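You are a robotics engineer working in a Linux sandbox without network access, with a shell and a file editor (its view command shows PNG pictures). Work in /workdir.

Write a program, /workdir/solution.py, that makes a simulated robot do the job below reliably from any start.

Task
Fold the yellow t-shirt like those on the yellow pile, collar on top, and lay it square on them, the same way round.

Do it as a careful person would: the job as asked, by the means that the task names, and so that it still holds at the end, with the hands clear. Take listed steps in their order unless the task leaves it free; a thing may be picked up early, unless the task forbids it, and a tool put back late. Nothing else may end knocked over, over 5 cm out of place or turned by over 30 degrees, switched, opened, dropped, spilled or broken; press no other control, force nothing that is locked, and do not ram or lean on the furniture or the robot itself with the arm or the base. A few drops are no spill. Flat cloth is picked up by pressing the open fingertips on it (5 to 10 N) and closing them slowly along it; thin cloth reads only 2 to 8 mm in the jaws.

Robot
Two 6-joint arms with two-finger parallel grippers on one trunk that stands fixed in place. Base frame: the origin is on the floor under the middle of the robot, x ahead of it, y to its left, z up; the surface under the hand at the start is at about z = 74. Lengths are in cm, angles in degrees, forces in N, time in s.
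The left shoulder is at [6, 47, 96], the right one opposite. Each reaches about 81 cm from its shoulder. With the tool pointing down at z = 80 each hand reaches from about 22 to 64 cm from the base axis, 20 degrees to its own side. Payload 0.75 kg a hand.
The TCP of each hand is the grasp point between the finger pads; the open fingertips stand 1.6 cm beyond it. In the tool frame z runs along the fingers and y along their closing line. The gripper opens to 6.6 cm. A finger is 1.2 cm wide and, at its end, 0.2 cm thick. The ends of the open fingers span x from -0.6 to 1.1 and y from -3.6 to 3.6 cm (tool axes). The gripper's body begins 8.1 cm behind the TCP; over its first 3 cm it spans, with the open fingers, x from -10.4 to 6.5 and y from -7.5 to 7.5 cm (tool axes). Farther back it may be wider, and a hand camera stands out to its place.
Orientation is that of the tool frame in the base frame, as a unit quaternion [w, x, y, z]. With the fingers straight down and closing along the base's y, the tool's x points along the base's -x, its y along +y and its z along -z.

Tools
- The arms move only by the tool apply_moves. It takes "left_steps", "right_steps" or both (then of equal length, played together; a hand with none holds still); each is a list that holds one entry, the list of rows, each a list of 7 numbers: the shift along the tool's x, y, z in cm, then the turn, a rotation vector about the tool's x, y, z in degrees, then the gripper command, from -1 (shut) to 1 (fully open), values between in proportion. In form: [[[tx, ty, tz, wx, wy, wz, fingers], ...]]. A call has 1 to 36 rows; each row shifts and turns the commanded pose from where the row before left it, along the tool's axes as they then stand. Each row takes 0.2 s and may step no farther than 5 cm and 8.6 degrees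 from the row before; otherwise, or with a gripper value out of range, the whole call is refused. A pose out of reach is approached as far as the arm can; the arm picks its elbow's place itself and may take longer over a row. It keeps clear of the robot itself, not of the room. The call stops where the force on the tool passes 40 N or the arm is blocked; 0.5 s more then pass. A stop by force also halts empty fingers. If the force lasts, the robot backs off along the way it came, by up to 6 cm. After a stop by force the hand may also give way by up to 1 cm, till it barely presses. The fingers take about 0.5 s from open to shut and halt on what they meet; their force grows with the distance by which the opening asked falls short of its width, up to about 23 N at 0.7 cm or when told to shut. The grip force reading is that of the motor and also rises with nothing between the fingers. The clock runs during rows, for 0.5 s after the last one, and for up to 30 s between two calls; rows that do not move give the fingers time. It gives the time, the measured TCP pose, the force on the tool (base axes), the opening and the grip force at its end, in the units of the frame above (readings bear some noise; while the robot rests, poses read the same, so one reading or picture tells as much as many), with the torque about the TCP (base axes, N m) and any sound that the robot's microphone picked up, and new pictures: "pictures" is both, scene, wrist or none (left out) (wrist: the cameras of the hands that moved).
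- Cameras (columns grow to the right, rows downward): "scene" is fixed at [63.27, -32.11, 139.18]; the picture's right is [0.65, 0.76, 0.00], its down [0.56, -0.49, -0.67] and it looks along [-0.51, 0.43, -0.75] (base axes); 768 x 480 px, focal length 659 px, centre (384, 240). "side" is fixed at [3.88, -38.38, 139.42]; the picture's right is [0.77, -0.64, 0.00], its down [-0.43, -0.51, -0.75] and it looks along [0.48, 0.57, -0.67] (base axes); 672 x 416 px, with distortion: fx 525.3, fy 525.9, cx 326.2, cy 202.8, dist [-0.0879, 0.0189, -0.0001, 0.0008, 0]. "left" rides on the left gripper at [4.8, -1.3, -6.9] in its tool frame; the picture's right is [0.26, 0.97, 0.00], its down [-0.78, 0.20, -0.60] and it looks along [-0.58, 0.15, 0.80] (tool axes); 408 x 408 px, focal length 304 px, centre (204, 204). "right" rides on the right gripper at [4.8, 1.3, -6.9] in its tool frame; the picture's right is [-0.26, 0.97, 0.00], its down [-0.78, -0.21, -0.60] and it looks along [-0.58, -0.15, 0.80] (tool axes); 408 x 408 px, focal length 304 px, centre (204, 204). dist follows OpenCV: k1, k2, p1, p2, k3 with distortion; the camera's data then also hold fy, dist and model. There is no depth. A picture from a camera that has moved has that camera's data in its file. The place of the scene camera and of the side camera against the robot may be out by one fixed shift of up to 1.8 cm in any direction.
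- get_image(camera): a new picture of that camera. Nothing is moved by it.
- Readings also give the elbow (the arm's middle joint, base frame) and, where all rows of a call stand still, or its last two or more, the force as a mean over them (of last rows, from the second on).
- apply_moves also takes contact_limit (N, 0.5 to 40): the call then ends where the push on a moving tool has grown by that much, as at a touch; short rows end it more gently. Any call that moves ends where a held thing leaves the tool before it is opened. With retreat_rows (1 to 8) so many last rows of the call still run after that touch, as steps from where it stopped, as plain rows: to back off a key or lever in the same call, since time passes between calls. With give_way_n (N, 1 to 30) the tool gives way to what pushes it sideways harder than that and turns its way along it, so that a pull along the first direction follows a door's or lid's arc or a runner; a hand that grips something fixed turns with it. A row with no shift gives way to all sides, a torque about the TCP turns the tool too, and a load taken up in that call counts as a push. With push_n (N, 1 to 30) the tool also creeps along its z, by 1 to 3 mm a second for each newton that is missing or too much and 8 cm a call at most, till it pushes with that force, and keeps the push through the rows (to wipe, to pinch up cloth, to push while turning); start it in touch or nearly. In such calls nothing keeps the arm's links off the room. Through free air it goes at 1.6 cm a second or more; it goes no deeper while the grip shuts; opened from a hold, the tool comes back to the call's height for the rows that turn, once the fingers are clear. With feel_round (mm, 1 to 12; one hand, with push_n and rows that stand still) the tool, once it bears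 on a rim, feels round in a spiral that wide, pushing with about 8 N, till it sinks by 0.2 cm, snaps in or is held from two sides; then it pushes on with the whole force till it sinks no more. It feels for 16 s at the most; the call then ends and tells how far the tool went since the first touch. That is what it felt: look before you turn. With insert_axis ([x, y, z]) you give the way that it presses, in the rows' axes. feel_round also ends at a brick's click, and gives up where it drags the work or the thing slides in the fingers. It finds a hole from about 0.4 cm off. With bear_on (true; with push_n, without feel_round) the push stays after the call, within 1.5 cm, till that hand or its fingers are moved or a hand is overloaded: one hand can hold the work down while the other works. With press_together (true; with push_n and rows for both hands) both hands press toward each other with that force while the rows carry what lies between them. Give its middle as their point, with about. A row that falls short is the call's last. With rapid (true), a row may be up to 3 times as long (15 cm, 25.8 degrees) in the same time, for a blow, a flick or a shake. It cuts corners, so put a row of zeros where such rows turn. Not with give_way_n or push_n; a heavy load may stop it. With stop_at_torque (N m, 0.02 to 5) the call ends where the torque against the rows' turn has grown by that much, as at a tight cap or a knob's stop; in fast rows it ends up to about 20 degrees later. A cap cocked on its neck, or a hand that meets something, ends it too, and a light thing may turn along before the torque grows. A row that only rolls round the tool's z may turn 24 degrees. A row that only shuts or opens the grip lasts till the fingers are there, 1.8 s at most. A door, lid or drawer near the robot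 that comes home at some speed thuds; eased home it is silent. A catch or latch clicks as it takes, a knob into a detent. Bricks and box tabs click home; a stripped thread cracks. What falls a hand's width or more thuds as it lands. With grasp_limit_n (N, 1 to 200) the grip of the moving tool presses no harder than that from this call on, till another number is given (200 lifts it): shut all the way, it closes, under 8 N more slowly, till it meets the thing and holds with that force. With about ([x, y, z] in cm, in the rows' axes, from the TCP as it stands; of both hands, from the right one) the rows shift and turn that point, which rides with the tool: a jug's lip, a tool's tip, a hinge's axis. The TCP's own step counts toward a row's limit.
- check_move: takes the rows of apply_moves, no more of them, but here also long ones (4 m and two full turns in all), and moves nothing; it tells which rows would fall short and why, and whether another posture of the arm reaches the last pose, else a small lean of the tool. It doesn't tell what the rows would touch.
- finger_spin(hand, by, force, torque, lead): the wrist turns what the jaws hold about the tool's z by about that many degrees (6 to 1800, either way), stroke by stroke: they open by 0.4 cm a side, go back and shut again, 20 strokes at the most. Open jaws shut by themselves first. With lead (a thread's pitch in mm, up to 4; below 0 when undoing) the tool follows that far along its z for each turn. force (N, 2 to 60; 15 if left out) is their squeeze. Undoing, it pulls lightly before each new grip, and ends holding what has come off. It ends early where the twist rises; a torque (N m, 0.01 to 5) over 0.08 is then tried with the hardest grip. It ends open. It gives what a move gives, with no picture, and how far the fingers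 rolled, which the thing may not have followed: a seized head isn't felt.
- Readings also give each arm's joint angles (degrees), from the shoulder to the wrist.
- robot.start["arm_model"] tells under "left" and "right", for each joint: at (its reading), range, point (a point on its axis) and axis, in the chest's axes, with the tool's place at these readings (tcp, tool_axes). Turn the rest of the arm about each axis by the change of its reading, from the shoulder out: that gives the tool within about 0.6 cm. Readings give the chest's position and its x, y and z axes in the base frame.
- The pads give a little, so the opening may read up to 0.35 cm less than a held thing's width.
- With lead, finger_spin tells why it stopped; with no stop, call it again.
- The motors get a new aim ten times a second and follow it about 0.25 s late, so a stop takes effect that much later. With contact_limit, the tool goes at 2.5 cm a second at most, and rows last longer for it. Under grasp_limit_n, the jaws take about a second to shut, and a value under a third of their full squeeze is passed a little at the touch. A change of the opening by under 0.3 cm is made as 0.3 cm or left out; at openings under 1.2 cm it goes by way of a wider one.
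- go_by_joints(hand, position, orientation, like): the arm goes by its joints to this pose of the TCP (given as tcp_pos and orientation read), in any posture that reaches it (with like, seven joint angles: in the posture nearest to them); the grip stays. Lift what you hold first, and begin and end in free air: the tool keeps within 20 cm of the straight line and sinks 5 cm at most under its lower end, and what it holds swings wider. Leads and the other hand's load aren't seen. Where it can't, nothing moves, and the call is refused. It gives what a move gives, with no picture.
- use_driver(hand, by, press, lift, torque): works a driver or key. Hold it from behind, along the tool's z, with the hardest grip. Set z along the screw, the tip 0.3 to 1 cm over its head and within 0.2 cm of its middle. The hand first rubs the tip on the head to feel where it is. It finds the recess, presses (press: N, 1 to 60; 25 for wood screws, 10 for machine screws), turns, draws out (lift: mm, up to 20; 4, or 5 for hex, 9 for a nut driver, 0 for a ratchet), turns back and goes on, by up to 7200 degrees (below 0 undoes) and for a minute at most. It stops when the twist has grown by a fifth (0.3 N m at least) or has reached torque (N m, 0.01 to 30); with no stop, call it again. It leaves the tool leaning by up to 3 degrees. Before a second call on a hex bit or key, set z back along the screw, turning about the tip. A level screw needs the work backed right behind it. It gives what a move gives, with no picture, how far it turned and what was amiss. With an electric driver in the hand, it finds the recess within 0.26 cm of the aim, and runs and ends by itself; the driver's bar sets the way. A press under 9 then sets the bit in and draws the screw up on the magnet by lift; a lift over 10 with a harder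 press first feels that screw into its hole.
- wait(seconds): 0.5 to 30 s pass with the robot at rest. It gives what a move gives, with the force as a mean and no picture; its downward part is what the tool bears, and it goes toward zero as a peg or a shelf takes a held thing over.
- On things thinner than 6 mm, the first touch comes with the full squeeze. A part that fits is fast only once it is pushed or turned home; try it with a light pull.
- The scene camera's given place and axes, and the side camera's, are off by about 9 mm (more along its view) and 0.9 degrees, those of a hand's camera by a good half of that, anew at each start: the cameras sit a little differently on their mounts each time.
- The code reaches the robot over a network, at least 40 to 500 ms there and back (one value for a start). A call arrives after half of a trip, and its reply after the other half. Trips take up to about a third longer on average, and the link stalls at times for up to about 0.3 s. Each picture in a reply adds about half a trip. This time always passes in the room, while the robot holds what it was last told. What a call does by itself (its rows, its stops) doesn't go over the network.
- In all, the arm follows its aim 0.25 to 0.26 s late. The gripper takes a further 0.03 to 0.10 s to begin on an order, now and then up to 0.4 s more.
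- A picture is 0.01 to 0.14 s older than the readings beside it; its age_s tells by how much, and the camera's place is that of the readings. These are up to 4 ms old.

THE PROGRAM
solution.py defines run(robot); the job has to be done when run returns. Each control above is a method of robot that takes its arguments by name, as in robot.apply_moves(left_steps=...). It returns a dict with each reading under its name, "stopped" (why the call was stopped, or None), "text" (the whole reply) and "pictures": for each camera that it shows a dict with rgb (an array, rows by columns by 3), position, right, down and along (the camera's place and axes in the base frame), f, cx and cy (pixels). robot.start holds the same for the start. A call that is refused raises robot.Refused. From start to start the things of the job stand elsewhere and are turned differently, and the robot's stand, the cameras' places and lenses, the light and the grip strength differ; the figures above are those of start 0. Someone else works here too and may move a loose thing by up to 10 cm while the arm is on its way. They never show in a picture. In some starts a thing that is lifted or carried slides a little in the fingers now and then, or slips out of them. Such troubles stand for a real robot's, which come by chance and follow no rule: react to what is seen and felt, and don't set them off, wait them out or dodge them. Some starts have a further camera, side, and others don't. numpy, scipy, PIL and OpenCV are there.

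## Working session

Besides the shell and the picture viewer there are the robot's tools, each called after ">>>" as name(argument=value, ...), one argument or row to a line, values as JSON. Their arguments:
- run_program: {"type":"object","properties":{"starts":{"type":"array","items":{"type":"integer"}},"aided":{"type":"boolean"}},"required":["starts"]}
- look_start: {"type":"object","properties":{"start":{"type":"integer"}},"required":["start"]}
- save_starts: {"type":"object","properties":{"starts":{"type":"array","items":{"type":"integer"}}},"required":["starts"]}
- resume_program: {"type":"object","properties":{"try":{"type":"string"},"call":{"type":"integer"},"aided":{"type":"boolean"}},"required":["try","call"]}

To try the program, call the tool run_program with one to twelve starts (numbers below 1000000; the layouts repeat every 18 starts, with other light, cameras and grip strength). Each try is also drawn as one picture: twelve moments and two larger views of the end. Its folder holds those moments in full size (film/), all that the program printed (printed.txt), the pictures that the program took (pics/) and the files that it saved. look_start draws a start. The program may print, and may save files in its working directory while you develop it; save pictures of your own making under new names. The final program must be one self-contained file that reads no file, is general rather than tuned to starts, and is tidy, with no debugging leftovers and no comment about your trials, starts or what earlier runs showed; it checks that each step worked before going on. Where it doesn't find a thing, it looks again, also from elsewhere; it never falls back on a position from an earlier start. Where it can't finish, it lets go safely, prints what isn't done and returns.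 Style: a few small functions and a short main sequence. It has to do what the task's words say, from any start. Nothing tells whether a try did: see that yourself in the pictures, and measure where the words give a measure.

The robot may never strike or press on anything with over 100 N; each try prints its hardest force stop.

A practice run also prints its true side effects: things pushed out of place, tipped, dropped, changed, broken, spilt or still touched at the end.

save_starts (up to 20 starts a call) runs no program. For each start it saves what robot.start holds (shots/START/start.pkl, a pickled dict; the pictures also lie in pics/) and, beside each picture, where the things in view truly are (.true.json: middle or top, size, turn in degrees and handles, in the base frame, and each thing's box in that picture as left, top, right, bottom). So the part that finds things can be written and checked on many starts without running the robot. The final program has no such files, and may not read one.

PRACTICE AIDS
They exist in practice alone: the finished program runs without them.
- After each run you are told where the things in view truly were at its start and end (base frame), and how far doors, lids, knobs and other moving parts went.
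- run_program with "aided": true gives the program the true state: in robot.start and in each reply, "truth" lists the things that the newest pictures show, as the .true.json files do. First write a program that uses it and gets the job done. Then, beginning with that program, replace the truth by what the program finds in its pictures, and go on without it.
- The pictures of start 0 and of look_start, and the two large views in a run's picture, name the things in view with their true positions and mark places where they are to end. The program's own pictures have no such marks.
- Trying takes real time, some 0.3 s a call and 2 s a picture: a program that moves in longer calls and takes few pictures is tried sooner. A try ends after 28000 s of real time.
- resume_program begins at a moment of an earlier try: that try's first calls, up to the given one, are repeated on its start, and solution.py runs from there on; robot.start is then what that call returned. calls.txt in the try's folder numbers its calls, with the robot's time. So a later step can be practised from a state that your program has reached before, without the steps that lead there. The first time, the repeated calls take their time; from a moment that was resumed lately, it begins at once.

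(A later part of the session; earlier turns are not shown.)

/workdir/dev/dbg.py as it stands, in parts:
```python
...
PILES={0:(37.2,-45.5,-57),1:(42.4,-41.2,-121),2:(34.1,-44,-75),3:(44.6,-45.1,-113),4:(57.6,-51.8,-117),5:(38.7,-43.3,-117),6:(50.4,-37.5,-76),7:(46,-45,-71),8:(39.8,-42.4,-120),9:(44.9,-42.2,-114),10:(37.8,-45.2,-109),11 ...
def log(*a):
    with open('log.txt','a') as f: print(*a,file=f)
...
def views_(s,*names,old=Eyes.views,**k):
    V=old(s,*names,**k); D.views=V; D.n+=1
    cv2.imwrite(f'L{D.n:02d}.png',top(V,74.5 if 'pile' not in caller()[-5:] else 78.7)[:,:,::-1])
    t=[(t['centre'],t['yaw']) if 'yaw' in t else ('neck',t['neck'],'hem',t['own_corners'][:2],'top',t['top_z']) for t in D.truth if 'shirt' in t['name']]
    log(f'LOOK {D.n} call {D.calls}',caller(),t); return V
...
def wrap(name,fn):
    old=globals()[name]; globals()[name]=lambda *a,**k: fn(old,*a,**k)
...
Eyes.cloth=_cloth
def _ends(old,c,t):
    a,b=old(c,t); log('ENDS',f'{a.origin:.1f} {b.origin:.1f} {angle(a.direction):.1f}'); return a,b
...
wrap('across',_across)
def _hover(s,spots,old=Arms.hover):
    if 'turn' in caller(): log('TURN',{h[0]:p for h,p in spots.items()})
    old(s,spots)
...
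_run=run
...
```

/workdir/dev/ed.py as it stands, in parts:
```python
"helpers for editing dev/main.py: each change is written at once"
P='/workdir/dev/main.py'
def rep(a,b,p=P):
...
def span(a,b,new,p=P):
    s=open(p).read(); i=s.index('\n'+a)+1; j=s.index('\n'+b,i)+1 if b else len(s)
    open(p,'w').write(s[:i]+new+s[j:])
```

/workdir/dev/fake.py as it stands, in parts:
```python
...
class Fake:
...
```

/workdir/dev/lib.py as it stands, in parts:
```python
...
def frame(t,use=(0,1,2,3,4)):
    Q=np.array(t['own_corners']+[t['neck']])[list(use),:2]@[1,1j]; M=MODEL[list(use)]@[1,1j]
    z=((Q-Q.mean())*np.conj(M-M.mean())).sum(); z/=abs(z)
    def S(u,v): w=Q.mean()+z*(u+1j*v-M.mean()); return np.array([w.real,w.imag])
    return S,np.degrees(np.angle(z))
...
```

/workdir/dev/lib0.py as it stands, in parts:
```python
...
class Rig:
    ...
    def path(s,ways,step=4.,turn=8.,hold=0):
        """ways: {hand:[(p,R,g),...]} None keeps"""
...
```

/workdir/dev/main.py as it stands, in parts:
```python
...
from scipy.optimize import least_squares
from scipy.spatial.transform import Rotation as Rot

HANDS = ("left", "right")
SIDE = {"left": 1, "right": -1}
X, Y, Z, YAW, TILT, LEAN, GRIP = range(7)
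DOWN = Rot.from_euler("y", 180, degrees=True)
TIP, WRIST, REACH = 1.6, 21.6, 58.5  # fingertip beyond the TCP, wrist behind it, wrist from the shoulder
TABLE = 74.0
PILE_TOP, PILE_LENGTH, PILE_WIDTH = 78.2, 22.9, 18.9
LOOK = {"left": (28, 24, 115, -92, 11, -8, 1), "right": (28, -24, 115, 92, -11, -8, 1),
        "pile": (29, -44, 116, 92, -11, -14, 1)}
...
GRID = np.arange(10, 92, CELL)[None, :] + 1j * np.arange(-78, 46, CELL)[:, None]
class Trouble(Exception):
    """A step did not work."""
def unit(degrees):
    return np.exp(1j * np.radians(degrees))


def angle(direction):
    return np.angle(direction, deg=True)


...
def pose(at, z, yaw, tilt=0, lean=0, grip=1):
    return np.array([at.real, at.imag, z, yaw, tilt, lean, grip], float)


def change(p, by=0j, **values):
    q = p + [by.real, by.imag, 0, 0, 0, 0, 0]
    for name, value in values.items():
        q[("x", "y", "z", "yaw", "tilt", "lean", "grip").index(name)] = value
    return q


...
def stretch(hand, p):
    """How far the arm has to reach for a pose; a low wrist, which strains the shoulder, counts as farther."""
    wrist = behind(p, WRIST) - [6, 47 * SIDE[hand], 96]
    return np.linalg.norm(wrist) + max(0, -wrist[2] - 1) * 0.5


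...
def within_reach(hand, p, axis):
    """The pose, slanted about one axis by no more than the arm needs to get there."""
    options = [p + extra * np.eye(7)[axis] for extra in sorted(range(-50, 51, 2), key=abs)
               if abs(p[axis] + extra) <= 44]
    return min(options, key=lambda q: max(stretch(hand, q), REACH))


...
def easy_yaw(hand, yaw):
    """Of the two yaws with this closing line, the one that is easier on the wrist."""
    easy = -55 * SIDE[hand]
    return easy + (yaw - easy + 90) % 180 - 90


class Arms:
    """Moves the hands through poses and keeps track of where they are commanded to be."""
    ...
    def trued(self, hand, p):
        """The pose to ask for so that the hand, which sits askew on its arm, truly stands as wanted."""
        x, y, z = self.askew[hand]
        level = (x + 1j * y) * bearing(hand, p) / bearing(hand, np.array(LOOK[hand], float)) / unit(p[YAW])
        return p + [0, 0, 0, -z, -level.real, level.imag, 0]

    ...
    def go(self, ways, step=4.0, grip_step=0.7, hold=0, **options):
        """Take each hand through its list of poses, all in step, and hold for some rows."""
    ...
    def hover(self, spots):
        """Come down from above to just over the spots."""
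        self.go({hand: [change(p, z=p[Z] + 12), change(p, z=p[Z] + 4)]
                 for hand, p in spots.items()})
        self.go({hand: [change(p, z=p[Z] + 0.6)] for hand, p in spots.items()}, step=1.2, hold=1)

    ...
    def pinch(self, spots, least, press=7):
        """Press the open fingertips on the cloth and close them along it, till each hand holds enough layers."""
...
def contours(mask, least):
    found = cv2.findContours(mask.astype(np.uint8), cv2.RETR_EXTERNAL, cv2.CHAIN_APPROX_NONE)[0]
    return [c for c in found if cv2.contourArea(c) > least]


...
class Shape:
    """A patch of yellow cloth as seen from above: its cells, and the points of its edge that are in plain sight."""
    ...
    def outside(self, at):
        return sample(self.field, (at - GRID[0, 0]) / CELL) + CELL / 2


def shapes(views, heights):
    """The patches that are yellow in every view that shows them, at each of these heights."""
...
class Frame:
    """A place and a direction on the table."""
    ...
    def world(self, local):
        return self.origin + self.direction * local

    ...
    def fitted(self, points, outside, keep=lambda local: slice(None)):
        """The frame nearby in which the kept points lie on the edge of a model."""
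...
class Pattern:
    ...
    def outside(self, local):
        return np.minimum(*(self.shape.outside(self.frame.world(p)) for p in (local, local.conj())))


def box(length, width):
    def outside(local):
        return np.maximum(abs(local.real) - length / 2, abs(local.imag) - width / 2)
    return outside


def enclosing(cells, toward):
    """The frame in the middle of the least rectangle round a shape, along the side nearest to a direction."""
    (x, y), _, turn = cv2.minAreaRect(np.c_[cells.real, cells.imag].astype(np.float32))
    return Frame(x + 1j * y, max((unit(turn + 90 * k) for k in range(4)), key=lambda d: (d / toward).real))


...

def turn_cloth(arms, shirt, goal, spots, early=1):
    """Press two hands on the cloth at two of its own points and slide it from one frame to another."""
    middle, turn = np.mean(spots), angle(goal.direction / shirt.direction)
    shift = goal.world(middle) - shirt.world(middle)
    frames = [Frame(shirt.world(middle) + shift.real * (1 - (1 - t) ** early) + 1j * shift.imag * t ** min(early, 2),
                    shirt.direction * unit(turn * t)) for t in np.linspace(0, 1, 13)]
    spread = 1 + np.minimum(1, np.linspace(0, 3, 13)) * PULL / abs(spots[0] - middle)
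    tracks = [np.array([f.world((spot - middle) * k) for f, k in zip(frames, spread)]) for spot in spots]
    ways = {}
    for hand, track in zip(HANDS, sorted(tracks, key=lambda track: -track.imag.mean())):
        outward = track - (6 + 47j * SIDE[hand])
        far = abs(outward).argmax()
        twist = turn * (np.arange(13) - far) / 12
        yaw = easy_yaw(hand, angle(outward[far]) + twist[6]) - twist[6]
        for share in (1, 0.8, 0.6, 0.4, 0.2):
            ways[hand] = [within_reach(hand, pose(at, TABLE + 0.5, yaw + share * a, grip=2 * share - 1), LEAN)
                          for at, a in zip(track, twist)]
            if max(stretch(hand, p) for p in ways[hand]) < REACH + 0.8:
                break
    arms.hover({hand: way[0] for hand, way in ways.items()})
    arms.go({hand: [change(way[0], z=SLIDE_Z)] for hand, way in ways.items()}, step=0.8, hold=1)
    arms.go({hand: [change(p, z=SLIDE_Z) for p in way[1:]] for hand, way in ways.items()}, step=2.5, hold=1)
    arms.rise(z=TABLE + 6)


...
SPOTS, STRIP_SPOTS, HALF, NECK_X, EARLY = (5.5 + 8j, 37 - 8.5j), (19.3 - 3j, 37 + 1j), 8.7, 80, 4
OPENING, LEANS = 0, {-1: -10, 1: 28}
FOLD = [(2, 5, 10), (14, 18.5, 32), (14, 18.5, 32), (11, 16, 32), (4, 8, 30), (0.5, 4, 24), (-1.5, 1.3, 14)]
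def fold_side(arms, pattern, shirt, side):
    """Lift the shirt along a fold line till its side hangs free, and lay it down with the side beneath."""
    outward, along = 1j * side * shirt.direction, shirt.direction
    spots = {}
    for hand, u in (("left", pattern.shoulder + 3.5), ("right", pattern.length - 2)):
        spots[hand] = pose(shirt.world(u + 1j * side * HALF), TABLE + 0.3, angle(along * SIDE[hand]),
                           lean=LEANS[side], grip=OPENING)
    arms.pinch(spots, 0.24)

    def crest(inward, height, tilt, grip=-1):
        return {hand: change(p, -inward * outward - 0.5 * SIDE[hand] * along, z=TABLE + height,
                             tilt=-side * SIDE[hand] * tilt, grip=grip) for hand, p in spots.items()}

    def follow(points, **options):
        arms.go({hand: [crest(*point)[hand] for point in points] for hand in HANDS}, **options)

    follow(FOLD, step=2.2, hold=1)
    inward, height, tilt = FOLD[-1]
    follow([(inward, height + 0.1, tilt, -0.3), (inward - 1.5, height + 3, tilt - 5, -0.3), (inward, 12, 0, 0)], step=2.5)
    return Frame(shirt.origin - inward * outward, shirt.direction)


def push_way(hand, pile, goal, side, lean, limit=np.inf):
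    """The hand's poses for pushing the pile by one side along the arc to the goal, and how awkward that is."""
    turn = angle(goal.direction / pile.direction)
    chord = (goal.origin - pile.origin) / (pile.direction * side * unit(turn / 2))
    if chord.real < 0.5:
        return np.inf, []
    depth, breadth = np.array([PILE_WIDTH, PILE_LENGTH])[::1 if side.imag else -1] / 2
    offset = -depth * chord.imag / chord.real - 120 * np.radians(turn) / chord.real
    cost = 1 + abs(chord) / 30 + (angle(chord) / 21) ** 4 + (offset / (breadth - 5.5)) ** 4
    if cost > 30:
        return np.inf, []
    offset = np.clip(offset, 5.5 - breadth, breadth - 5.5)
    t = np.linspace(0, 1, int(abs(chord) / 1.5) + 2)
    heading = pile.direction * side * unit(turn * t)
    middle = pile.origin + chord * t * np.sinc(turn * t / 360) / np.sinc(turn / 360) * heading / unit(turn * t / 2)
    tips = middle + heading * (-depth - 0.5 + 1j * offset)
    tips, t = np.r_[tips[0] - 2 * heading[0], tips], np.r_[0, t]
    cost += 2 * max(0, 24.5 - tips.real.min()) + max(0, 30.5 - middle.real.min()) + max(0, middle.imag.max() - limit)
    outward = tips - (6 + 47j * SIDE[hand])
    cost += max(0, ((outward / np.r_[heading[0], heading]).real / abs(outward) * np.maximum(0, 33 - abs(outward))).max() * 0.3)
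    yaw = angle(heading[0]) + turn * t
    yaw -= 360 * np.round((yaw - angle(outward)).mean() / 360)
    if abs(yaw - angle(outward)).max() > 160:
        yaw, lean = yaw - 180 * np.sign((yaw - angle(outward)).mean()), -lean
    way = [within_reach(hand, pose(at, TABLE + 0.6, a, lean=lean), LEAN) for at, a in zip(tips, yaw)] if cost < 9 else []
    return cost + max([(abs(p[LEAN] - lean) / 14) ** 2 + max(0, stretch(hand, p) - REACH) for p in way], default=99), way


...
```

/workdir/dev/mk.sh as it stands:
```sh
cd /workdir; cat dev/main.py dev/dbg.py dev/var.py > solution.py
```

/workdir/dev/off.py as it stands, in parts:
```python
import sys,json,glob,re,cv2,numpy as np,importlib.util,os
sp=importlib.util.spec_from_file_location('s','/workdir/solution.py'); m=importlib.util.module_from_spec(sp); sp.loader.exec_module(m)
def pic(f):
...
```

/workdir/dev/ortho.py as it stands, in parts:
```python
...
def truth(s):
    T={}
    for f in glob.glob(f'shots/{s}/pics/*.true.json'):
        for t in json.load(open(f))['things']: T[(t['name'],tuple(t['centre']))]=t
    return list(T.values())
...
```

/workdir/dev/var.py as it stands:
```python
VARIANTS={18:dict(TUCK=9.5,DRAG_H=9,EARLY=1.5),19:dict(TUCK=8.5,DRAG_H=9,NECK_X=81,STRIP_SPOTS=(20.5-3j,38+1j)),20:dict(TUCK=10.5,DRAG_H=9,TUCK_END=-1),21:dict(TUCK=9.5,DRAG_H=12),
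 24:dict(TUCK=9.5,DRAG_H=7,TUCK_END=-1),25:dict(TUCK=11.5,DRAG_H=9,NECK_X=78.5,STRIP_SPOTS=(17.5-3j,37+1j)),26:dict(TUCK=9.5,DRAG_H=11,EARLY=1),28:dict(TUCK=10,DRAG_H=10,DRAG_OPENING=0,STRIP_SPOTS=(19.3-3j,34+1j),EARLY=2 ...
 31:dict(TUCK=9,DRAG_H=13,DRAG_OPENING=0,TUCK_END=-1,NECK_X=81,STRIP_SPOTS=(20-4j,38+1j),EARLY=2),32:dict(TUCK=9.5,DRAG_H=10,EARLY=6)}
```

View /tmp/a.png

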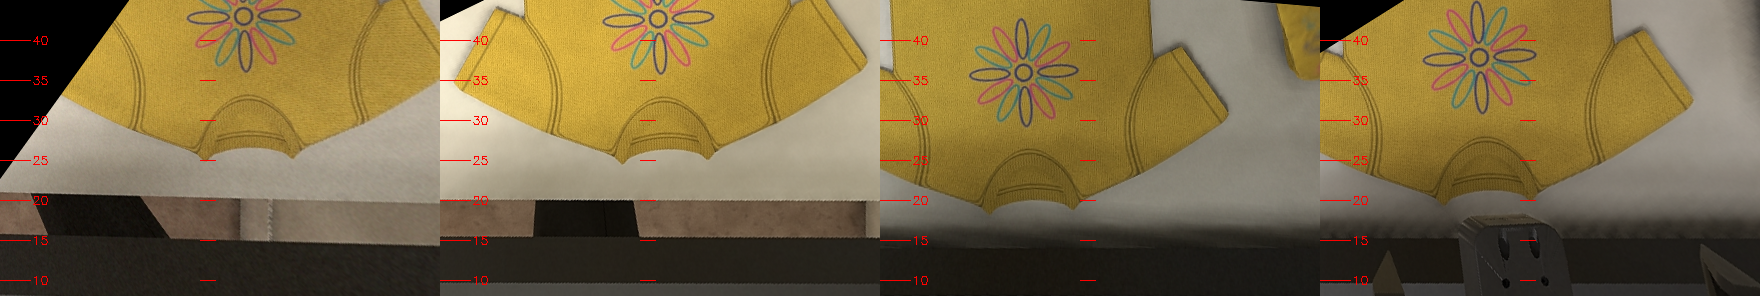

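```bash
cd /workdir && cp dev/main.py dev/main_018.py && grep -hE '^ *(7|8|30|31) ' runs/018_start20/log.txt runs/018_start26/log.txt | sed 's/  */ /g' | cut -c1-170 | head -16; cat > /tmp/e.py <<'E'
import sys; sys.path.insert(0,'/workdir/dev'); from ed import *
rep("from scipy.spatial.transform import Rotation as Rot\n","from scipy.spatial.transform import Rotation as Rot\nfrom scipy.stats import theilslopes\n")
span("def turn_cloth(","OPENING, LEANS",'''def slide(arms, ways):
    """Press the fingertips on the cloth and slide it along the hands' ways."""
    ways = {hand: [arms.trued(hand, change(p, z=SLIDE_Z)) for p in way] for hand, way in ways.items()}
    arms.hover({hand: change(way[0], z=TABLE + 0.5) for hand, way in ways.items()})
    arms.go({hand: way[:1] for hand, way in ways.items()}, step=0.8, hold=1)
    arms.go({hand: way[1:] for hand, way in ways.items()}, step=2.5, hold=1)
    arms.rise(z=TABLE + 6)


def turn_cloth(arms, shirt, goal, spots, pull=0):
    """Slide the cloth by two of its own points from one frame to another."""
    middle, turn = np.mean(spots), angle(goal.direction / shirt.direction)
    shift = goal.world(middle) - shirt.world(middle)
    frames = [Frame(shirt.world(middle) + shift * t, shirt.direction * unit(turn * t)) for t in np.linspace(0, 1, 13)]
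    spread = 1 + np.minimum(1, np.linspace(0, 3, 13)) * pull / abs(spots[0] - middle)
    tracks = [np.array([f.world((spot - middle) * k) for f, k in zip(frames, spread)]) for spot in spots]
    ways = {}
    for hand, track in zip(HANDS, sorted(tracks, key=lambda track: -track.imag.mean())):
        outward = track - SHOULDER[hand]
        far = abs(outward).argmax()
        twist = turn * (np.arange(13) - far) / 12
        yaw = easy_yaw(hand, angle(outward[far]) + twist[6]) - twist[6]
        for share in (1, 0.8, 0.6, 0.4, 0.2):
            ways[hand] = [within_reach(hand, pose(at, TABLE + 0.5, yaw + share * a, grip=2 * share - 1), LEAN)
                          for at, a in zip(track, twist)]
            if max(stretch(hand, p) for p in ways[hand]) < REACH + 0.8:
                break
    slide(arms, ways)


PULL, PULL2, SLIDE_Z = 0.35, 0.35, TABLE - 0.3
SPOTS, STRIP_SPOTS, HALF, TURNED_X, OVERTURN, NECK_X, SHOVE_U = (5.5 + 8j, 37 - 8.5j), (9 + 1j, 36 - 1j), {-1: 7.9, 1: 9.9}, 67.5, 3, 78, 17.5
''')
rep("side * HALF)","side * HALF[side])")
rep('X, Y, Z, YAW,','SHOULDER = {"left": 6 + 47j, "right": 6 - 47j}\nX, Y, Z, YAW,')
span("def push_way(",None,'''class Push:
    """A push of the pile by one of its sides, along the arc from one frame to another. The frames may be arrays."""

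    def __init__(self, hand, start, end):
        self.hand, self.start, self.end = hand, start, end
        self.turn = angle(end.direction / start.direction)
        chord = (end.origin - start.origin) / start.direction / unit(self.turn / 2) + 1e-6
        self.side = unit(90 * np.round(angle(chord) / 90))
        self.chord = chord / self.side
        self.depth = np.where(abs(self.side.imag) > 0.5, PILE_WIDTH, PILE_LENGTH) / 2
        self.room = (PILE_WIDTH + PILE_LENGTH) / 2 - self.depth - 5.5
        self.offset = -(self.depth * self.chord.imag + 120 * np.radians(self.turn)) / np.maximum(self.chord.real, 4)

    def at(self, t):
        """The pile's frame, the fingertips' place and their heading after a share of the push."""
        arc = self.chord * t * np.sinc(self.turn * t / 360) / np.sinc(self.turn / 360) * unit(self.turn * t / 2)
        pile = Frame(self.start.world(arc * self.side), self.start.direction * unit(self.turn * t))
        tips = pile.world(self.side * (1j * np.clip(self.offset, -self.room, self.room) - self.depth - 0.5))
        return pile, tips, pile.direction * self.side

    def cost(self, clearance):
        """How awkward and how unsure the push is."""
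        cost = (1 + (self.chord.real / 26) ** 4 + (self.chord.imag / 1.5) ** 2 + (self.offset / self.room) ** 4
                + (self.turn / 35) ** 4)
        for t in (0, 0.5, 1):
            pile, tips, heading = self.at(t)
            outward = tips - 2 * heading * (t == 0) - SHOULDER[self.hand]
            radial = (outward / heading).real / abs(outward)
            faults = [18.5 - outward.real, (abs(outward) - 57 - 3 * radial) / 2, radial * (radial > 0) * (33 - abs(outward)) / 4]
            faults += [30.5 - pile.origin.real, clearance(pile)] * (t > 0)
            cost = cost + sum(np.maximum(0, fault) ** 2 for fault in faults)
        return cost

    def way(self, lean):
        """The hand's poses. An arm that stretches out sags, so it is asked to rise as it does."""
        t = np.r_[0, np.linspace(0, 1, int(abs(self.chord) / 1.5) + 2)]
        _, tips, heading = self.at(t)
        tips[0] -= 2 * heading[0]
        outward = tips - SHOULDER[self.hand]
        radial = max(0, np.mean((outward / heading).real / abs(outward)))
        yaw, lean = angle(heading[0]) + self.turn * t, lean + 4 * radial
        yaw -= 360 * np.round((yaw - angle(outward)).mean() / 360)
        if abs(yaw - angle(outward)).max() > 160:
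            yaw, lean = yaw - 180 * np.sign((yaw - angle(outward)).mean()), -lean
        rise = SAG * radial ** 2 * np.minimum(1, abs(tips - tips[0]) / 4)
        return [within_reach(self.hand, pose(at, TABLE + 0.6 + z, a, lean=lean), LEAN) for at, z, a in zip(tips, rise, yaw)]


def plan_push(pile, goal, clearance):
    """The first of the one, two or three pushes that bring the pile to the goal most surely."""
    sides, lengths, bends = (a.ravel() for a in np.meshgrid(unit(90 * np.arange(4)), np.arange(3, 32, 2.5),
                                                            np.linspace(-1.6, 1.6, 7)))
    turns = np.clip(lengths * bends, -40, 40)
    shifts = sides * lengths * unit(turns / 2)
    after = Frame(pile.world(shifts)[:, None], (pile.direction * unit(turns))[:, None])
    before = Frame(goal.world(shifts), goal.direction * unit(turns))

    def cost(start, end):
        return Push("right", start, end).cost(clearance)

    first, last = cost(pile, after), cost(before, goal)
    by_after = first[:, 0] + np.minimum(cost(after, goal)[:, 0], (cost(after, before) + last).min(1))
    totals = np.r_[cost(pile, goal), by_after, cost(pile, before) + last]
    ends = Frame(np.r_[goal.origin, after.origin[:, 0], before.origin],
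                 np.r_[goal.direction, after.direction[:, 0], before.direction])
    best = totals.argmin()
    return Push("right", pile, Frame(ends.origin[best], ends.direction[best]))


def push_pile(arms, push, lean):
    """Come down beside the pile and push it with the fingertips riding lightly on the table."""
    hand = push.hand
    way = [arms.trued(hand, p) for p in push.way(lean)]
    try:
        arms.hover({hand: way[0]})
        arms.go({hand: [arms.aim[hand]]}, hold=3, push_n=RIDE)
        sunk = arms.aim[hand][Z] - way[0][Z]
        arms.go({hand: [change(p, z=p[Z] + sunk) for p in way[1:]]}, step=PUSH_STEP, hold=1, push_n=RIDE)
    except Trouble as trouble:
        print("A push was cut short:", trouble)
    arms.go({hand: [change(arms.aim[hand], -2 * push.at(1)[2], z=max(TABLE + 2, arms.aim[hand][Z]))]})


def move_pile(arms, look, pile, goal, near, lean, clearance):
    """Slide the pile, push by push, till it stands at the goal."""
    for count in range(8):
        if abs(pile.origin - goal.origin) + abs(angle(pile.direction / goal.direction)) / 4 < near + 0.2 * count:
            return pile
        push = plan_push(pile, goal, clearance)
        push_pile(arms, push, lean)
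        pile = look(push.end)
    raise Trouble("the pile does not get to its place")


DOCK_X, RIDE, LEAN_OUT, BACK_LEAN, PUSH_STEP, SAG = 31.7, 2, 4, 6, 1.5, 0.6
TUCK_OPENING, INSET, TENSION, HALF_LEANS, HALF_PRESS, LEAST = 0.3, 1.8, 0.3, (22, 23), 7, 0.15
TUCK, TUCK_END, DRAG_H, DRAG_OPENING, SPLAY, MIDDLE, END = 9, -1, 11, 0, 20, 20, -9.2
SNAP = {}


class Strip:
    """The shirt with its sides folded under: a frame on its middle line at the neck, real toward the hem."""

    def __init__(self, cells, toward, part=(4, 40)):
        self.frame = enclosing(cells, toward)
        for _ in range(2):
            local = self.frame.local(cells)
            along = local.real[abs(local.imag) < 1.5]
            self.length = np.ptp(along)
            stations = along.min() + np.arange(part[0], min(part[1], self.length - 2))
            sides = np.array([np.percentile(local.imag[abs(local.real - u) < 0.5], (0, 100)) for u in stations])
            slope, offset = theilslopes(sides.mean(1), stations - along.min(), method="joint")[:2]
            self.frame = Frame(self.frame.world(along.min() + 1j * offset), self.frame.direction * unit(angle(1 + 1j * slope)))
            self.width = np.median(np.ptp(sides, axis=1))

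    def across(self, u):
        """The frame at this distance from the neck, real toward the neck."""
        return Frame(self.frame.world(u), -self.frame.direction)


class Crest:
    """Both hands on the cloth near its two edges, on a line across it."""

    def __init__(self, arms, width, splay=0):
        self.arms, self.half, self.splay = arms, width / 2 - INSET, splay

    def poses(self, frame, forward, z, tilt=0, grip=-1):
        leans = dict(zip(HANDS, HALF_LEANS))
        return {hand: within_reach(hand, pose(frame.world(forward + 1j * SIDE[hand] * self.half), z,
                                              angle(frame.direction) - (90 - self.splay) * SIDE[hand], -SIDE[hand] * tilt,
                                              leans[hand], grip), LEAN) for hand in HANDS}

    def take(self, frame, opening):
        self.arms.pinch(self.poses(frame, 0, TABLE + 1, 0, opening), LEAST, HALF_PRESS)
        self.half += TENSION

    def follow(self, frame, floor, points, **options):
        ways = [self.poses(frame, forward, floor + z, *rest) for forward, z, *rest in points]
        self.arms.go({hand: [way[hand] for way in ways] for hand in HANDS}, **options)

    def release(self, frame, floor, forward, z, tilt, away):
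        self.follow(frame, floor, [(forward, z + 0.1, tilt, -0.2), (forward + away, z + 3, tilt, -0.2),
                                   (forward + away, 12, tilt, -0.2)], step=2.5)


def shove(arms, strip):
    """Slide the strip lengthwise away from the robot, to make room for the pile."""
    crest, start = Crest(arms, strip.width - 1.5, SPLAY), strip.across(SHOVE_U)
    shift = NECK_X - SHOVE_U - start.origin
    shift = shift.real + 1j * np.clip(shift.imag, -2, 2)
    turn = np.clip(-angle(start.direction), -6, 6)
    ways = [crest.poses(Frame(start.origin + shift * t, start.direction * unit(turn * t)), 0, SLIDE_Z, 0, 1)
            for t in np.linspace(0, 1, 7)]
    slide(arms, {hand: [way[hand] for way in ways] for hand in HANDS})


def tuck(arms, strip):
    line, crest = strip.across(strip.length - TUCK), Crest(arms, strip.width)
    crest.take(line, TUCK_OPENING)
    t, e = TUCK, TUCK_END
    crest.follow(line, TABLE, [(1, 4, -10), (t + 1 + e, t + 2.5, -32)], step=2, hold=1)
    crest.follow(line, TABLE, [(t + e, t, -32), (5 + e, 0.6 * t, -25), (1.5 + e, 3.2, -15), (e, 1.8, -5)], step=2, hold=1)
    crest.release(line, TABLE, e, 1.8, -5, -0.7)


def drag_onto(arms, strip, way, pile):
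    line, crest = strip.across(MIDDLE), Crest(arms, strip.width, SPLAY)
    crest.take(line, DRAG_OPENING)
    crest.follow(line, TABLE, [(way * (unit(a).real - 1), 1.5 + way * unit(a).imag, -15) for a in (12, 35, 60)], step=1.6, **SNAP)
    end = END + max(0, 22 - min(p[X] for p in crest.poses(pile, END, PILE_TOP).values()))
    crest.follow(pile, PILE_TOP, [(12, max(DRAG_H, way - 3), -15), (5, DRAG_H, -10), (end + 0.7 * (DRAG_H - 2.4), DRAG_H, 0)], step=1.6, **SNAP)
    crest.follow(pile, PILE_TOP, [(end, 2.4, 12)], step=1.4, hold=1, **SNAP)
    crest.release(pile, PILE_TOP, end, 2.4, 12, 0)


def run(robot):
    arms = Arms(robot)
    eyes = Eyes(arms)
    pattern = eyes.first_look()
    shirt, length = pattern.frame, pattern.length
    centre = shirt.world(length / 2)
    centre = 45.3 + 1j * (centre.imag + np.clip(1 - centre.imag, -4.5, 4.5))
    goal = Frame(centre + 1j * length / 2, -1j)
    turn_cloth(arms, shirt, goal, SPOTS, PULL)
    shirt = goal.fitted(eyes.cloth(centre).edge, pattern.outside)
    shirt = fold_side(arms, pattern, shirt, -1)
    shirt = shirt.fitted(eyes.cloth(centre).edge, pattern.outside, lambda local: local.imag > -5)
    shirt = fold_side(arms, pattern, shirt, 1)
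    strip = Strip(eyes.cloth(centre).cells, shirt.direction)
    turn_cloth(arms, strip.frame, Frame(TURNED_X + 0j, unit(180 - OVERTURN)), STRIP_SPOTS, PULL2)
    shove(arms, Strip(eyes.cloth(centre, (-1, 1)).cells, -1))
    tuck(arms, Strip(eyes.cloth(55, (-1, 1)).cells, -1, (15, 42)))
    shape = eyes.cloth(55, (-1, 1))
    strip = Strip(shape.cells, -1, (4, 26))
    way = strip.length - MIDDLE
    home = eyes.pile(44 - 44j)
    dock = Frame(DOCK_X + 1j * strip.frame.world(strip.length + 10).imag, (-strip.frame.direction) ** 0.5)
    corners = np.array([1 + 1j, 1 - 1j, -1 + 1j, -1 - 1j])
    corners = (corners.real * PILE_LENGTH + 1j * corners.imag * PILE_WIDTH) / 2

    def clear(pile):
        return np.maximum(1 - np.min([shape.outside(np.atleast_1d(pile.world(c))) for c in corners[::2]], 0), walled(pile))

    def walled(pile):
        return (home.origin.imag - 2 - pile.origin.imag) / 2

    pile = move_pile(arms, lambda at: eyes.docked_pile(at) if at.origin.imag > -12 else eyes.pile(at.origin), home, dock, 3.5, LEAN_OUT, clear)
    cells = np.concatenate([shape.cells for shape in shapes(eyes.latest, [TABLE + 0.6])])
    cells = cells[(pile.local(cells).real > 15) & (abs(cells - strip.frame.world(15)) < 25)]
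    drag_onto(arms, Strip(cells, -1, (4, 26)), way, pile)
    eyes.pile(pile.origin, PILE_TOP + 1)
    push = Push("left", pile, Frame(pile.world(-12j), pile.direction))
    push_pile(arms, push, BACK_LEAN)
    move_pile(arms, lambda at: eyes.pile(at.origin, PILE_TOP + 1), eyes.pile(push.end.origin, PILE_TOP + 1), home, 2.8, BACK_LEAN, walled)
''')
D='/workdir/dev/dbg.py'
span("def _ends(","def _hover",'''def _strip(s,*a,old=Strip.__init__):
    old(s,*a); log('STRIP',f'{s.frame.origin:.1f} {angle(-s.frame.direction):.1f} L {s.length:.1f} w {s.width:.1f}')
Strip.__init__=_strip
def _push(old,arms,p,lean):
    log('PUSH',p.hand[0],f'{p.start.origin:.1f} {angle(p.start.direction):.0f} > {p.end.origin:.1f} {angle(p.end.direction):.0f} chord {p.chord:.1f} off {p.offset:.1f} cost {p.cost(lambda p:0):.1f}'); old(arms,p,lean)
wrap('push_pile',_push)
''',D)
rep("('neck',t['neck'],'hem',t['own_corners'][:2],'top',t['top_z'])","('neck',t['neck'],'own',t['own_corners'],'cor',t['corners'],'top',t['top_z'],t['lies_open'])",D)
E
python3 /tmp/e.py; cat > dev/dry2.py <<'E'
# motion-only dry run: fake eyes, noisy pushes
import sys,os,importlib.util,numpy as np,time
sys.path.insert(0,'/workdir/dev'); from fake import Fake; import ortho as O
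sp=importlib.util.spec_from_file_location('s','/workdir/solution.py'); m=importlib.util.module_from_spec(sp); sp.loader.exec_module(m)
os.chdir('/workdir'); T={s:[t for t in O.truth(s) if 'neck' in t][0] for s in range(18)}; os.chdir('/tmp'); os.system('rm -f log.txt')
F=m.Frame; rng=np.random.default_rng(0)
def rect(F,l,w): return m.Shape(m.contours(m.box(l,w)(F.local(m.GRID))<0,10)[0],np.ones(m.GRID.shape,bool))
m.Arms.width=lambda s,h:2
class W: pass
class Eyes:
    def __init__(s,A): s.A=A
    def look(s): s.A.rise(); s.A.go({h:[np.array(m.LOOK[h],float)] for h in m.HANDS})
    def first_look(s):
        s.look(); p=W(); p.frame=F(W.N,m.unit(3)); p.length=43.5; p.shoulder=.6; p.outside=None; W.k=0; return p
    def cloth(s,near,grips=0):
        s.look(); W.k+=1
        W.S=rect(*{3:(F(43+1j*near.imag,1j),44,18),4:(F(m.TURNED_X-22+0j,1),44,18),5:(F(m.NECK_X-22+0j,1),44,18),6:(F(m.NECK_X-17.5+0j,1),32,18)}.get(W.k,(F(45+0j,1),44,18))); return W.S
    def pile(s,near,top=0): s.look(); return W.P
    docked_pile=pile; latest=None
m.Eyes=Eyes; m.shapes=lambda *a:[W.S]; F.fitted=lambda s,*a:s
pp=m.push_pile
def push(A,p,lean):
    pp(A,p,lean); L=abs(p.chord); W.P=F(p.end.origin+(rng.normal()+1j*rng.normal())*(.3+.02*L)-.35j*p.chord.imag*p.at(.5)[2],p.end.direction*m.unit(rng.normal()*(1+.08*L)))
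    m.log('==>',f'{W.P.origin:.0f}/{m.angle(W.P.direction):.0f}(c{p.cost(lambda p:0):.0f})'.replace('+0j','').replace('j',''))
m.push_pile=push
base=dict(m.__dict__)
for s in map(int,sys.argv[1:]):
    m.__dict__.update(base); m.__dict__.update(m.VARIANTS.get(s,{})); s%=18
    W.N=T[s]['neck'][0]+1j*T[s]['neck'][1]; x,y,a=m.PILES[s]; W.P=F(x+1j*y,m.unit(a+90)); m.log('==',s,x,y,a+90); t=time.time()
    try: m._run(Fake(s))
    except m.Trouble as e: m.log('LIMIT trouble',e)
    m.log('==>','%.0fs'%(time.time()-t))
os.system("grep -E 'LIMIT|==' log.txt | cut -c1-150 | tr '\\n' '|' | sed 's/|==>/ /g; s/|==/\\n==/g; s/|LIMIT/\\nLIMIT/g'")
E
echo 'VARIANTS={}' > dev/var.py; sh dev/mk.sh; python3 dev/dry2.py $(seq 0 17)
```

```text
 7 turn_cloth t=21 l [26.7 9.6 73.7 61.1 0. 0. 1. ] off [ 0.2 -0.1 0.6 -0. -0.7 0. ] F [-0.2 0. 1.4] w 6.59 
 7 turn_cloth t=21 r [59.1 -5. 73.7 38.3 0. 28. 1. ] off [0.4 0.1 0.9 0.1 0.4 0.4] F [-5.7 -4.3 5.9] w 6.59 
 8 turn_cloth t=27 l [ 53.2 17.1 73.7 -32.4 0. 0. 1. ] off [-0.2 -0.5 0.5 -0.1 -0.5 0. ] F [-6.7 3.2 5.3] w 6.59 
 8 turn_cloth t=27 r [ 36.3 -15. 73.7 -55.1 0. 0. 1. ] off [ 0.8 -0.1 0.4 -0.6 0.3 -0. ] F [3.2 2.6 5.8] w 6.59 
 30 turn_cloth t=92 l [39.8 3.7 73.7 36.6 0. 0. 0.6] off [ 0.1 -0.1 0.7 -0.2 -0.1 -0.1] F [-2.5 2.8 18.1] w 5.25 
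 30 turn_cloth t=92 r [ 45.1 -13.6 73.7 145.4 0. 0. 1. ] off [ 0. 0.2 0.5 0.3 0.1 -0.5] F [-2.1 -2.8 16.2] w 6.59 
 31 turn_cloth t=98 l [ 61. 2.6 73.7 -38.9 0. 44. 0.6] off [-0.1 -1.3 1.5 0. -0.5 1.8] F [-4. 1.2 15. ] w 5.18 
 31 turn_cloth t=98 r [42.7 -1.6 73.7 51.1 0. 0. 1. ] off [ 1.7 -2.1 0.6 2.4 -1.1 0.7] F [-0.4 -6. 14.9] w 6.59 
 7 turn_cloth t=20 l [26.7 8.8 73.7 60.2 0. 0. 1. ] off [ 0.3 -0.3 0.6 -0.1 -0.6 -0.2] F [-0.4 -0.2 0.5] w 6.6 
 7 turn_cloth t=20 r [58.8 -6.4 73.7 37.5 0. 24. 1. ] off [ 0.1 0.4 0.8 -0.1 0.4 0.5] F [-6.1 -4.8 7.2] w 6.6 
 8 turn_cloth t=25 l [ 53.2 17.4 73.7 -32.1 0. 0. 1. ] off [-0.2 -0.6 0.6 0.3 -0.6 0.4] F [-6.8 3.8 4.5] w 6.6 
 8 turn_cloth t=25 r [ 36.3 -14.7 73.7 -54.8 0. 0. 1. ] off [ 1.3 -0. 0.7 -0.1 1.2 0. ] F [5.6 1.1 8.8] w 6.56 
 30 turn_cloth t=86 l [40.5 2.9 73.7 49.6 0. 0. 1. ] off [-0. 0.2 0.6 -0.3 0.2 0.4] F [-3.5 4.9 18.8] w 6.6 
 30 turn_cloth t=86 r [ 44. -14.9 73.7 139.6 0. 0. 1. ] off [ 0.1 0.1 0.6 0.2 -0.4 -0.5] F [-4.9 -3.5 19. ] w 6.58 
 31 turn_cloth t=91 l [ 61. 2.6 73.7 -38.9 0. 44. 1. ] off [-0.4 -1.1 0.9 -0.7 1.2 0.4] F [-1.9 -1.5 10.7] w 6.56 
 31 turn_cloth t=91 r [42.7 -1.6 73.7 51.1 0. 0. 1. ] off [ 1.2 -1.1 0.7 0.9 -0.9 0.7] F [-3.4 -7.4 16.8] w 6.54 
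== 0 37.2 -45.5 33  32-31/10(c2)  31-11/-5(c2)  32/-1(c1)  31-12/-1(c1)  31-32/6(c1)  31-30/11(c1)  37-45/33(c2)  1s
== 1 42.4 -41.2 -31  33-38/-14(c2)  34-20/9(c2)  31-0/1(c2)  31-12/0(c1)  34-25/22(c1)  35-46/-9(c2)  40-29/-15(c1)  49-31/-23(c1)  43-41/-27(c2)  1s
== 2 34.1 -44 15  33-33/4(c1)  31-18/6(c1)  30/1(c2)  31-12/-0(c1)  31-29/11(c1)  34-44/14(c1)  1s
== 3 44.6 -45.1 -23  33-40/-15(c1)  32-20/13(c2)  32-8/-1(c1)  31-0/2(c1)  32-11/2(c1)  38-31/32(c2)  41-40/16(c1)  40-28/6(c1)  49-27/-5(c2)  44-45/-20(c1)  2s
== 4 57.6 -51.8 -27  34-43/-17(c33)  35-33/1(c1)  33-18/11(c1)  31-0/2(c1)  30-12/0(c1)  37-34/38(c3)  45-56/5(c3)  48-40/-17(c1)  46-46/-27(c1)  57-52/-29(c2)  2s
== 5 38.7 -43.3 -27  31-40/-19(c1)  32-25/6(c2)  32-9/-2(c1)  32+1/2(c1)  31-11/3(c1)  36-30/26(c2)  40-46/-4(c1)  42-36/-13(c1)  39-43/-28(c1)  1s
== 6 50.4 -37.5 14  40-20/43(c2)  34-10/15(c2)  31/-1(c1)  30-12/3(c1)  37-31/32(c2)  44-39/39(c1)  52-32/46(c2)  45-23/28(c1)  51-39/13(c1)  1s
== 7 46 -45 19  40-31/29(c1)  33-13/15(c2)  31+1/1(c1)  31-12/-2(c1)  31-9/3(c1)  38-27/30(c2)  46-45/17(c1)  1s
== 8 39.8 -42.4 -30  30-39/-17(c1)  33-19/5(c2)  31-0/3(c1)  32-11/2(c1)  37-31/25(c2)  40-47/-1(c1)  44-36/-22(c1)  40-42/-31(c1)  1s
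== 9 44.9 -42.2 -24  33-38/-10(c1)  33-19/8(c2)  31+1/4(c1)  31-12/1(c1)  34-29/23(c1)  37-44/-0(c1)  39-28/-16(c1)  49-30/-22(c1)  44-42/-24(c2)  1s
== 10 37.8 -45.2 -19  40-30/8(c1)  36-15/25(c1)  31+2/-2(c2)  31-11/-2(c1)  35-33/21(c2)  38-49/2(c1)  40-41/-12(c1)  38-46/-19(c2)  1s
== 11 58.3 -47.7 1  59-53/8(c1)  47-28/47(c9)  35-12/17(c2)  32-1/-2(c2)  31-12/-4(c1)  36-34/35(c3)  44-46/34(c1)  58-41/16(c3)  59-47/2(c2)  2s
== 12 41.6 -41.2 8  33-20/22(c2)  33-21/11(c1)  32-0/-1(c1)  32-13/1(c1)  37-31/29(c2)  41-41/9(c2)  1s
== 13 35.8 -37.7 32  31-29/16(c1)  31-13/-6(c2)  32/-1(c1)  32-13/1(c1)  33-28/8(c1)  36-38/34(c2)  1s
== 14 37.1 -38.7 2  33-17/15(c2)  32/-1(c2)  31-12/-1(c1)  35-26/20(c1)  38-39/0(c1)  1s
== 15 51.7 -41.6 -23  33-35/-13(c7)  34-17/12(c2)  31+1/2(c1)  31-11/0(c1)  35-27/23(c1)  38-44/-6(c2)  40-36/-21(c1)  52-41/-22(c2)  1s
== 16 39 -47.8 -13  40-34/6(c1)  35-20/22(c1)  31-0/-3(c2)  30-13/-2(c1)  35-31/26(c2)  42-50/16(c1)  41-40/-0(c1)  40-48/-12(c2)  1s
== 17 36.3 -45 -28  31-42/-24(c1)  34-30/-1(c1)  33-18/10(c1)  32-0/-7(c1)  30-12/-8(c1)  33-29/20(c2)  34-39/6(c1)  34-47/-24(c4)  36-42/-19(c1)  35-44/-29(c3)  2s|
```

```bash
cd /workdir && cat > /tmp/e.py <<'E'
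import sys; sys.path.insert(0,'/workdir/dev'); from ed import *
rep("np.linspace(-1.6, 1.6, 7)","np.linspace(-2.4, 2.4, 9)")
rep("np.clip(lengths * bends, -40, 40)","np.clip(lengths * bends, -45, 45)")
rep("cost = (1 + (self.chord.real / 26) ** 4 + (self.chord.imag / 1.5) ** 2 + (self.offset / self.room) ** 4\n                + (self.turn / 35) ** 4)",
    "cost = (2 + (self.chord.real / 27) ** 4 + (self.chord.imag / 2) ** 2 + (self.offset / self.room) ** 4\n                + (self.turn / 40) ** 4)")
rep("    push = Push(\"left\", pile, Frame(pile.world(-12j), pile.direction))\n",
    "    turn = np.clip(angle(1j * pile.local(home.origin)) - 5, 0, 18)\n    push = Push(\"left\", pile, Frame(pile.world(-12j * unit(turn / 2)), pile.direction * unit(turn)))\n")
rep("def slide(arms, ways):","def slide(arms, ways, z):")
rep("change(p, z=SLIDE_Z)) for p in way]","change(p, z=z)) for p in way]")
rep("def turn_cloth(arms, shirt, goal, spots, pull=0):","def turn_cloth(arms, shirt, goal, spots, pull, z):")
rep("    slide(arms, ways)\n","    slide(arms, ways, z)\n")
rep("for hand in HANDS})\n\n\ndef tuck","for hand in HANDS}, SHOVE_Z)\n\n\ndef tuck")
rep("SPOTS, PULL)","SPOTS, PULL, SLIDE_Z)")
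rep("STRIP_SPOTS, PULL2)","STRIP_SPOTS, PULL2, STRIP_Z)")
rep("PULL, PULL2, SLIDE_Z = 0.35, 0.35, TABLE - 0.3","PULL, PULL2, SLIDE_Z, STRIP_Z, SHOVE_Z = 0.35, 0.35, TABLE - 0.3, TABLE - 0.05, TABLE - 0.2")
E
python3 /tmp/e.py; cat > dev/var.py <<'E'
VARIANTS={1:dict(),2:dict(PULL=0,HALF_PRESS=11),4:dict(PULL=0,DRAG_OPENING=0.3),5:dict(PULL=-0.3,TUCK_OPENING=0,DRAG_H=13),7:dict(PULL=0,HALF_PRESS=11,DRAG_OPENING=0.3,TUCK=8.5),
 8:dict(PULL=-0.3,TUCK_OPENING=0,HALF_PRESS=11,STRIP_SPOTS=(7+2j,37-2j),TURNED_X=66),9:dict(PULL=0,DRAG_OPENING=-0.2,TUCK_OPENING=-0.2,SLIDE_Z=73.5),11:dict(TUCK=9.5,HALF_PRESS=9,SLIDE_Z=73.5),12:dict(PULL=0,INSET=2.5,STRIP_SPOTS=(11+0j,36-1j),TURNED_X=70),
 13:dict(PULL=-0.3,INSET=1.3,HALF_PRESS=9),15:dict(PULL=0,TUCK_OPENING=0,TUCK_END=0,PULL2=0),16:dict(PULL=0,TUCK_OPENING=0,HALF_PRESS=14,PULL2=0,DRAG_H=13)}
E
sh dev/mk.sh; python3 dev/dry2.py $(seq 0 17)
```

```text
== 0 37.2 -45.5 33  32-31/7(c3)  31-1/1(c4)  32-12/1(c2)  32-30/1(c2)  36-46/30(c3)  1s
== 1 42.4 -41.2 -31  32-37/-19(c2)  34-17/10(c3)  33-0/1(c2)  34-12/7(c2)  36-25/15(c2)  36-39/-21(c4)
LIMIT push_pile/_hover/hover right [ 45.9 -17.   22.4 -16.   28.5 -40.3  21. ] [ 55.4   1.5  50.9  -4.8 108.   82.4  25. ]
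LIMIT push_pile/_hover/hover right [ 47.    1.5  22.  -22.8  19.9  82.4  21. ] [ 47.    9.9  22.4 -16.   28.5  89.7  21. ]
LIMIT move_pile/_push/push_pile right [ 47.    9.9  22.  -22.8  19.9  89.7  21. ] [ 47.    9.9  22.  -22.8  19.9  89.7  21. ]
LIMIT move_pile/_push/push_pile right [ 31.7   9.9  22.  -22.8  19.9  77.5  21. ] [ 47.   16.6  28.8 -16.6  26.1  89.7  30.5]  43-41/-30(c5)  2s
== 2 34.1 -44 15  31-21/2(c3)  32-1/4(c3)  34-12/5(c2)  33-29/-1(c2)  36-43/16(c2)  1s
== 3 44.6 -45.1 -23  32-41/-14(c2)  32-23/9(c2)  32-1/-2(c3)  32-14/15(c2)  39-32/26(c2)  44-47/-14(c5)  44-45/-22(c3)  1s
== 4 57.6 -51.8 -27  56-57/-11(c3)  53-37/28(c3)  39-17/43(c3)  32-0/-3(c4)  32-12/16(c2)  41-28/42(c2)  46-37/16(c3)  47-48/-12(c3)  58-52/-30(c3)  2s
== 5 38.7 -43.3 -27  31-40/-16(c2)  32-23/8(c2)  30-1/2(c3)  30-12/5(c2)  35-30/27(c2)  40-47/9(c2)  41-34/-4(c2)  39-43/-27(c3)  2s
== 6 50.4 -37.5 14  39-17/39(c3)  31/-1(c4)  32-12/17(c2)  42-26/49(c3)  51-37/16(c3)  1s
== 7 46 -45 19  34-19/26(c3)  31/1(c3)  33-12/9(c2)  39-29/32(c2)  46-45/17(c2)  1s
== 8 39.8 -42.4 -30  32-39/-23(c2)  34-20/9(c3)  30/-1(c2)  31-12/11(c2)  37-31/20(c2)  39-45/-21(c5)  40-42/-30(c4)  1s
== 9 44.9 -42.2 -24  33-38/-19(c2)  35-22/12(c3)  32-1/2(c3)  33-13/14(c2)  40-31/27(c2)  43-46/-20(c6)  45-42/-24(c2)  1s
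== 10 37.8 -45.2 -19  38-23/21(c4)  32+1/-2(c4)  32-12/3(c2)  36-28/22(c2)  36-46/-16(c4)  1s
== 11 58.3 -47.7 1  48-22/44(c5)  38-11/45(c2)  32-0/-2(c5)  35-12/12(c2)  42-28/33(c2)  51-48/10(c3)  58-48/-0(c3)  2s
== 12 41.6 -41.2 8  35-18/26(c3)  30-1/-4(c3)  31-15/8(c2)  36-27/33(c2)  41-40/8(c2)  1s
== 13 35.8 -37.7 32  30-11/-9(c4)  31/-0(c2)  32-12/4(c2)  33-26/4(c2)  36-36/31(c3)  1s
== 14 37.1 -38.7 2  34-19/13(c2)  32+1/-2(c2)  32-12/1(c2)  36-27/18(c2)  37-39/2(c3)  1s
== 15 51.7 -41.6 -23  32-36/-14(c8)  34-18/7(c2)  32-0/-7(c3)  32-13/9(c2)  35-25/14(c2)  36-36/-12(c3)  36-31/-16(c3)
LIMIT push_pile/_hover/hover right [ 52.5 -10.1  27.6 -14.4  32.8 -40.3  20.7] [ 57.3   8.6  50.9  -4.8 108.   85.3  24.8]
LIMIT push_pile/_hover/hover right [ 57.3   8.6  27.3 -18.1  25.7  85.3  20.7] [ 57.3  15.4  27.6 -14.4  32.8  89.6  20.7]
LIMIT move_pile/_push/push_pile right [ 57.3  15.4  27.3 -18.1  25.7  89.6  20.7] [ 57.3  15.4  27.3 -18.1  25.7  89.6  20.7]
LIMIT move_pile/_push/push_pile right [ 26.5  15.4  27.3 -18.1  25.7  65.5  20.7] [ 57.3  28.7  39.3 -11.3  37.   89.6  41.2]  53-39/-28(c3)  52-41/-22(c2)  2s
== 16 39 -47.8 -13  33-20/25(c4)  34-21/12(c3)  32-0/-1(c2)  33-13/6(c2)  37-28/23(c2)  38-47/-12(c3)  1s
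== 17 36.3 -45 -28  31-43/-21(c2)  34-18/11(c3)  32/-1(c2)  32-13/2(c2)  35-33/13(c2)  35-45/-26(c6)  1s|
```

```bash
cd /workdir && cat > /tmp/e.py <<'E'
import sys; sys.path.insert(0,'/workdir/dev'); from ed import *
rep("faults = [18.5 - outward.real, (abs(outward) - 57 - 3 * radial) / 2, radial * (radial > 0) * (33 - abs(outward)) / 4]",
    "faults = [2 * (18.5 + 2 * heading.real - outward.real), (abs(outward) - 57 - 3 * radial) / 2,\n                      radial * (radial > 0) * (33 - abs(outward)) / 4]")
E
python3 /tmp/e.py; sh dev/mk.sh; python3 dev/dry2.py $(seq 0 17) | grep -A1 -B1 LIMIT | cut -c1-160
```

```text
(no output)
```

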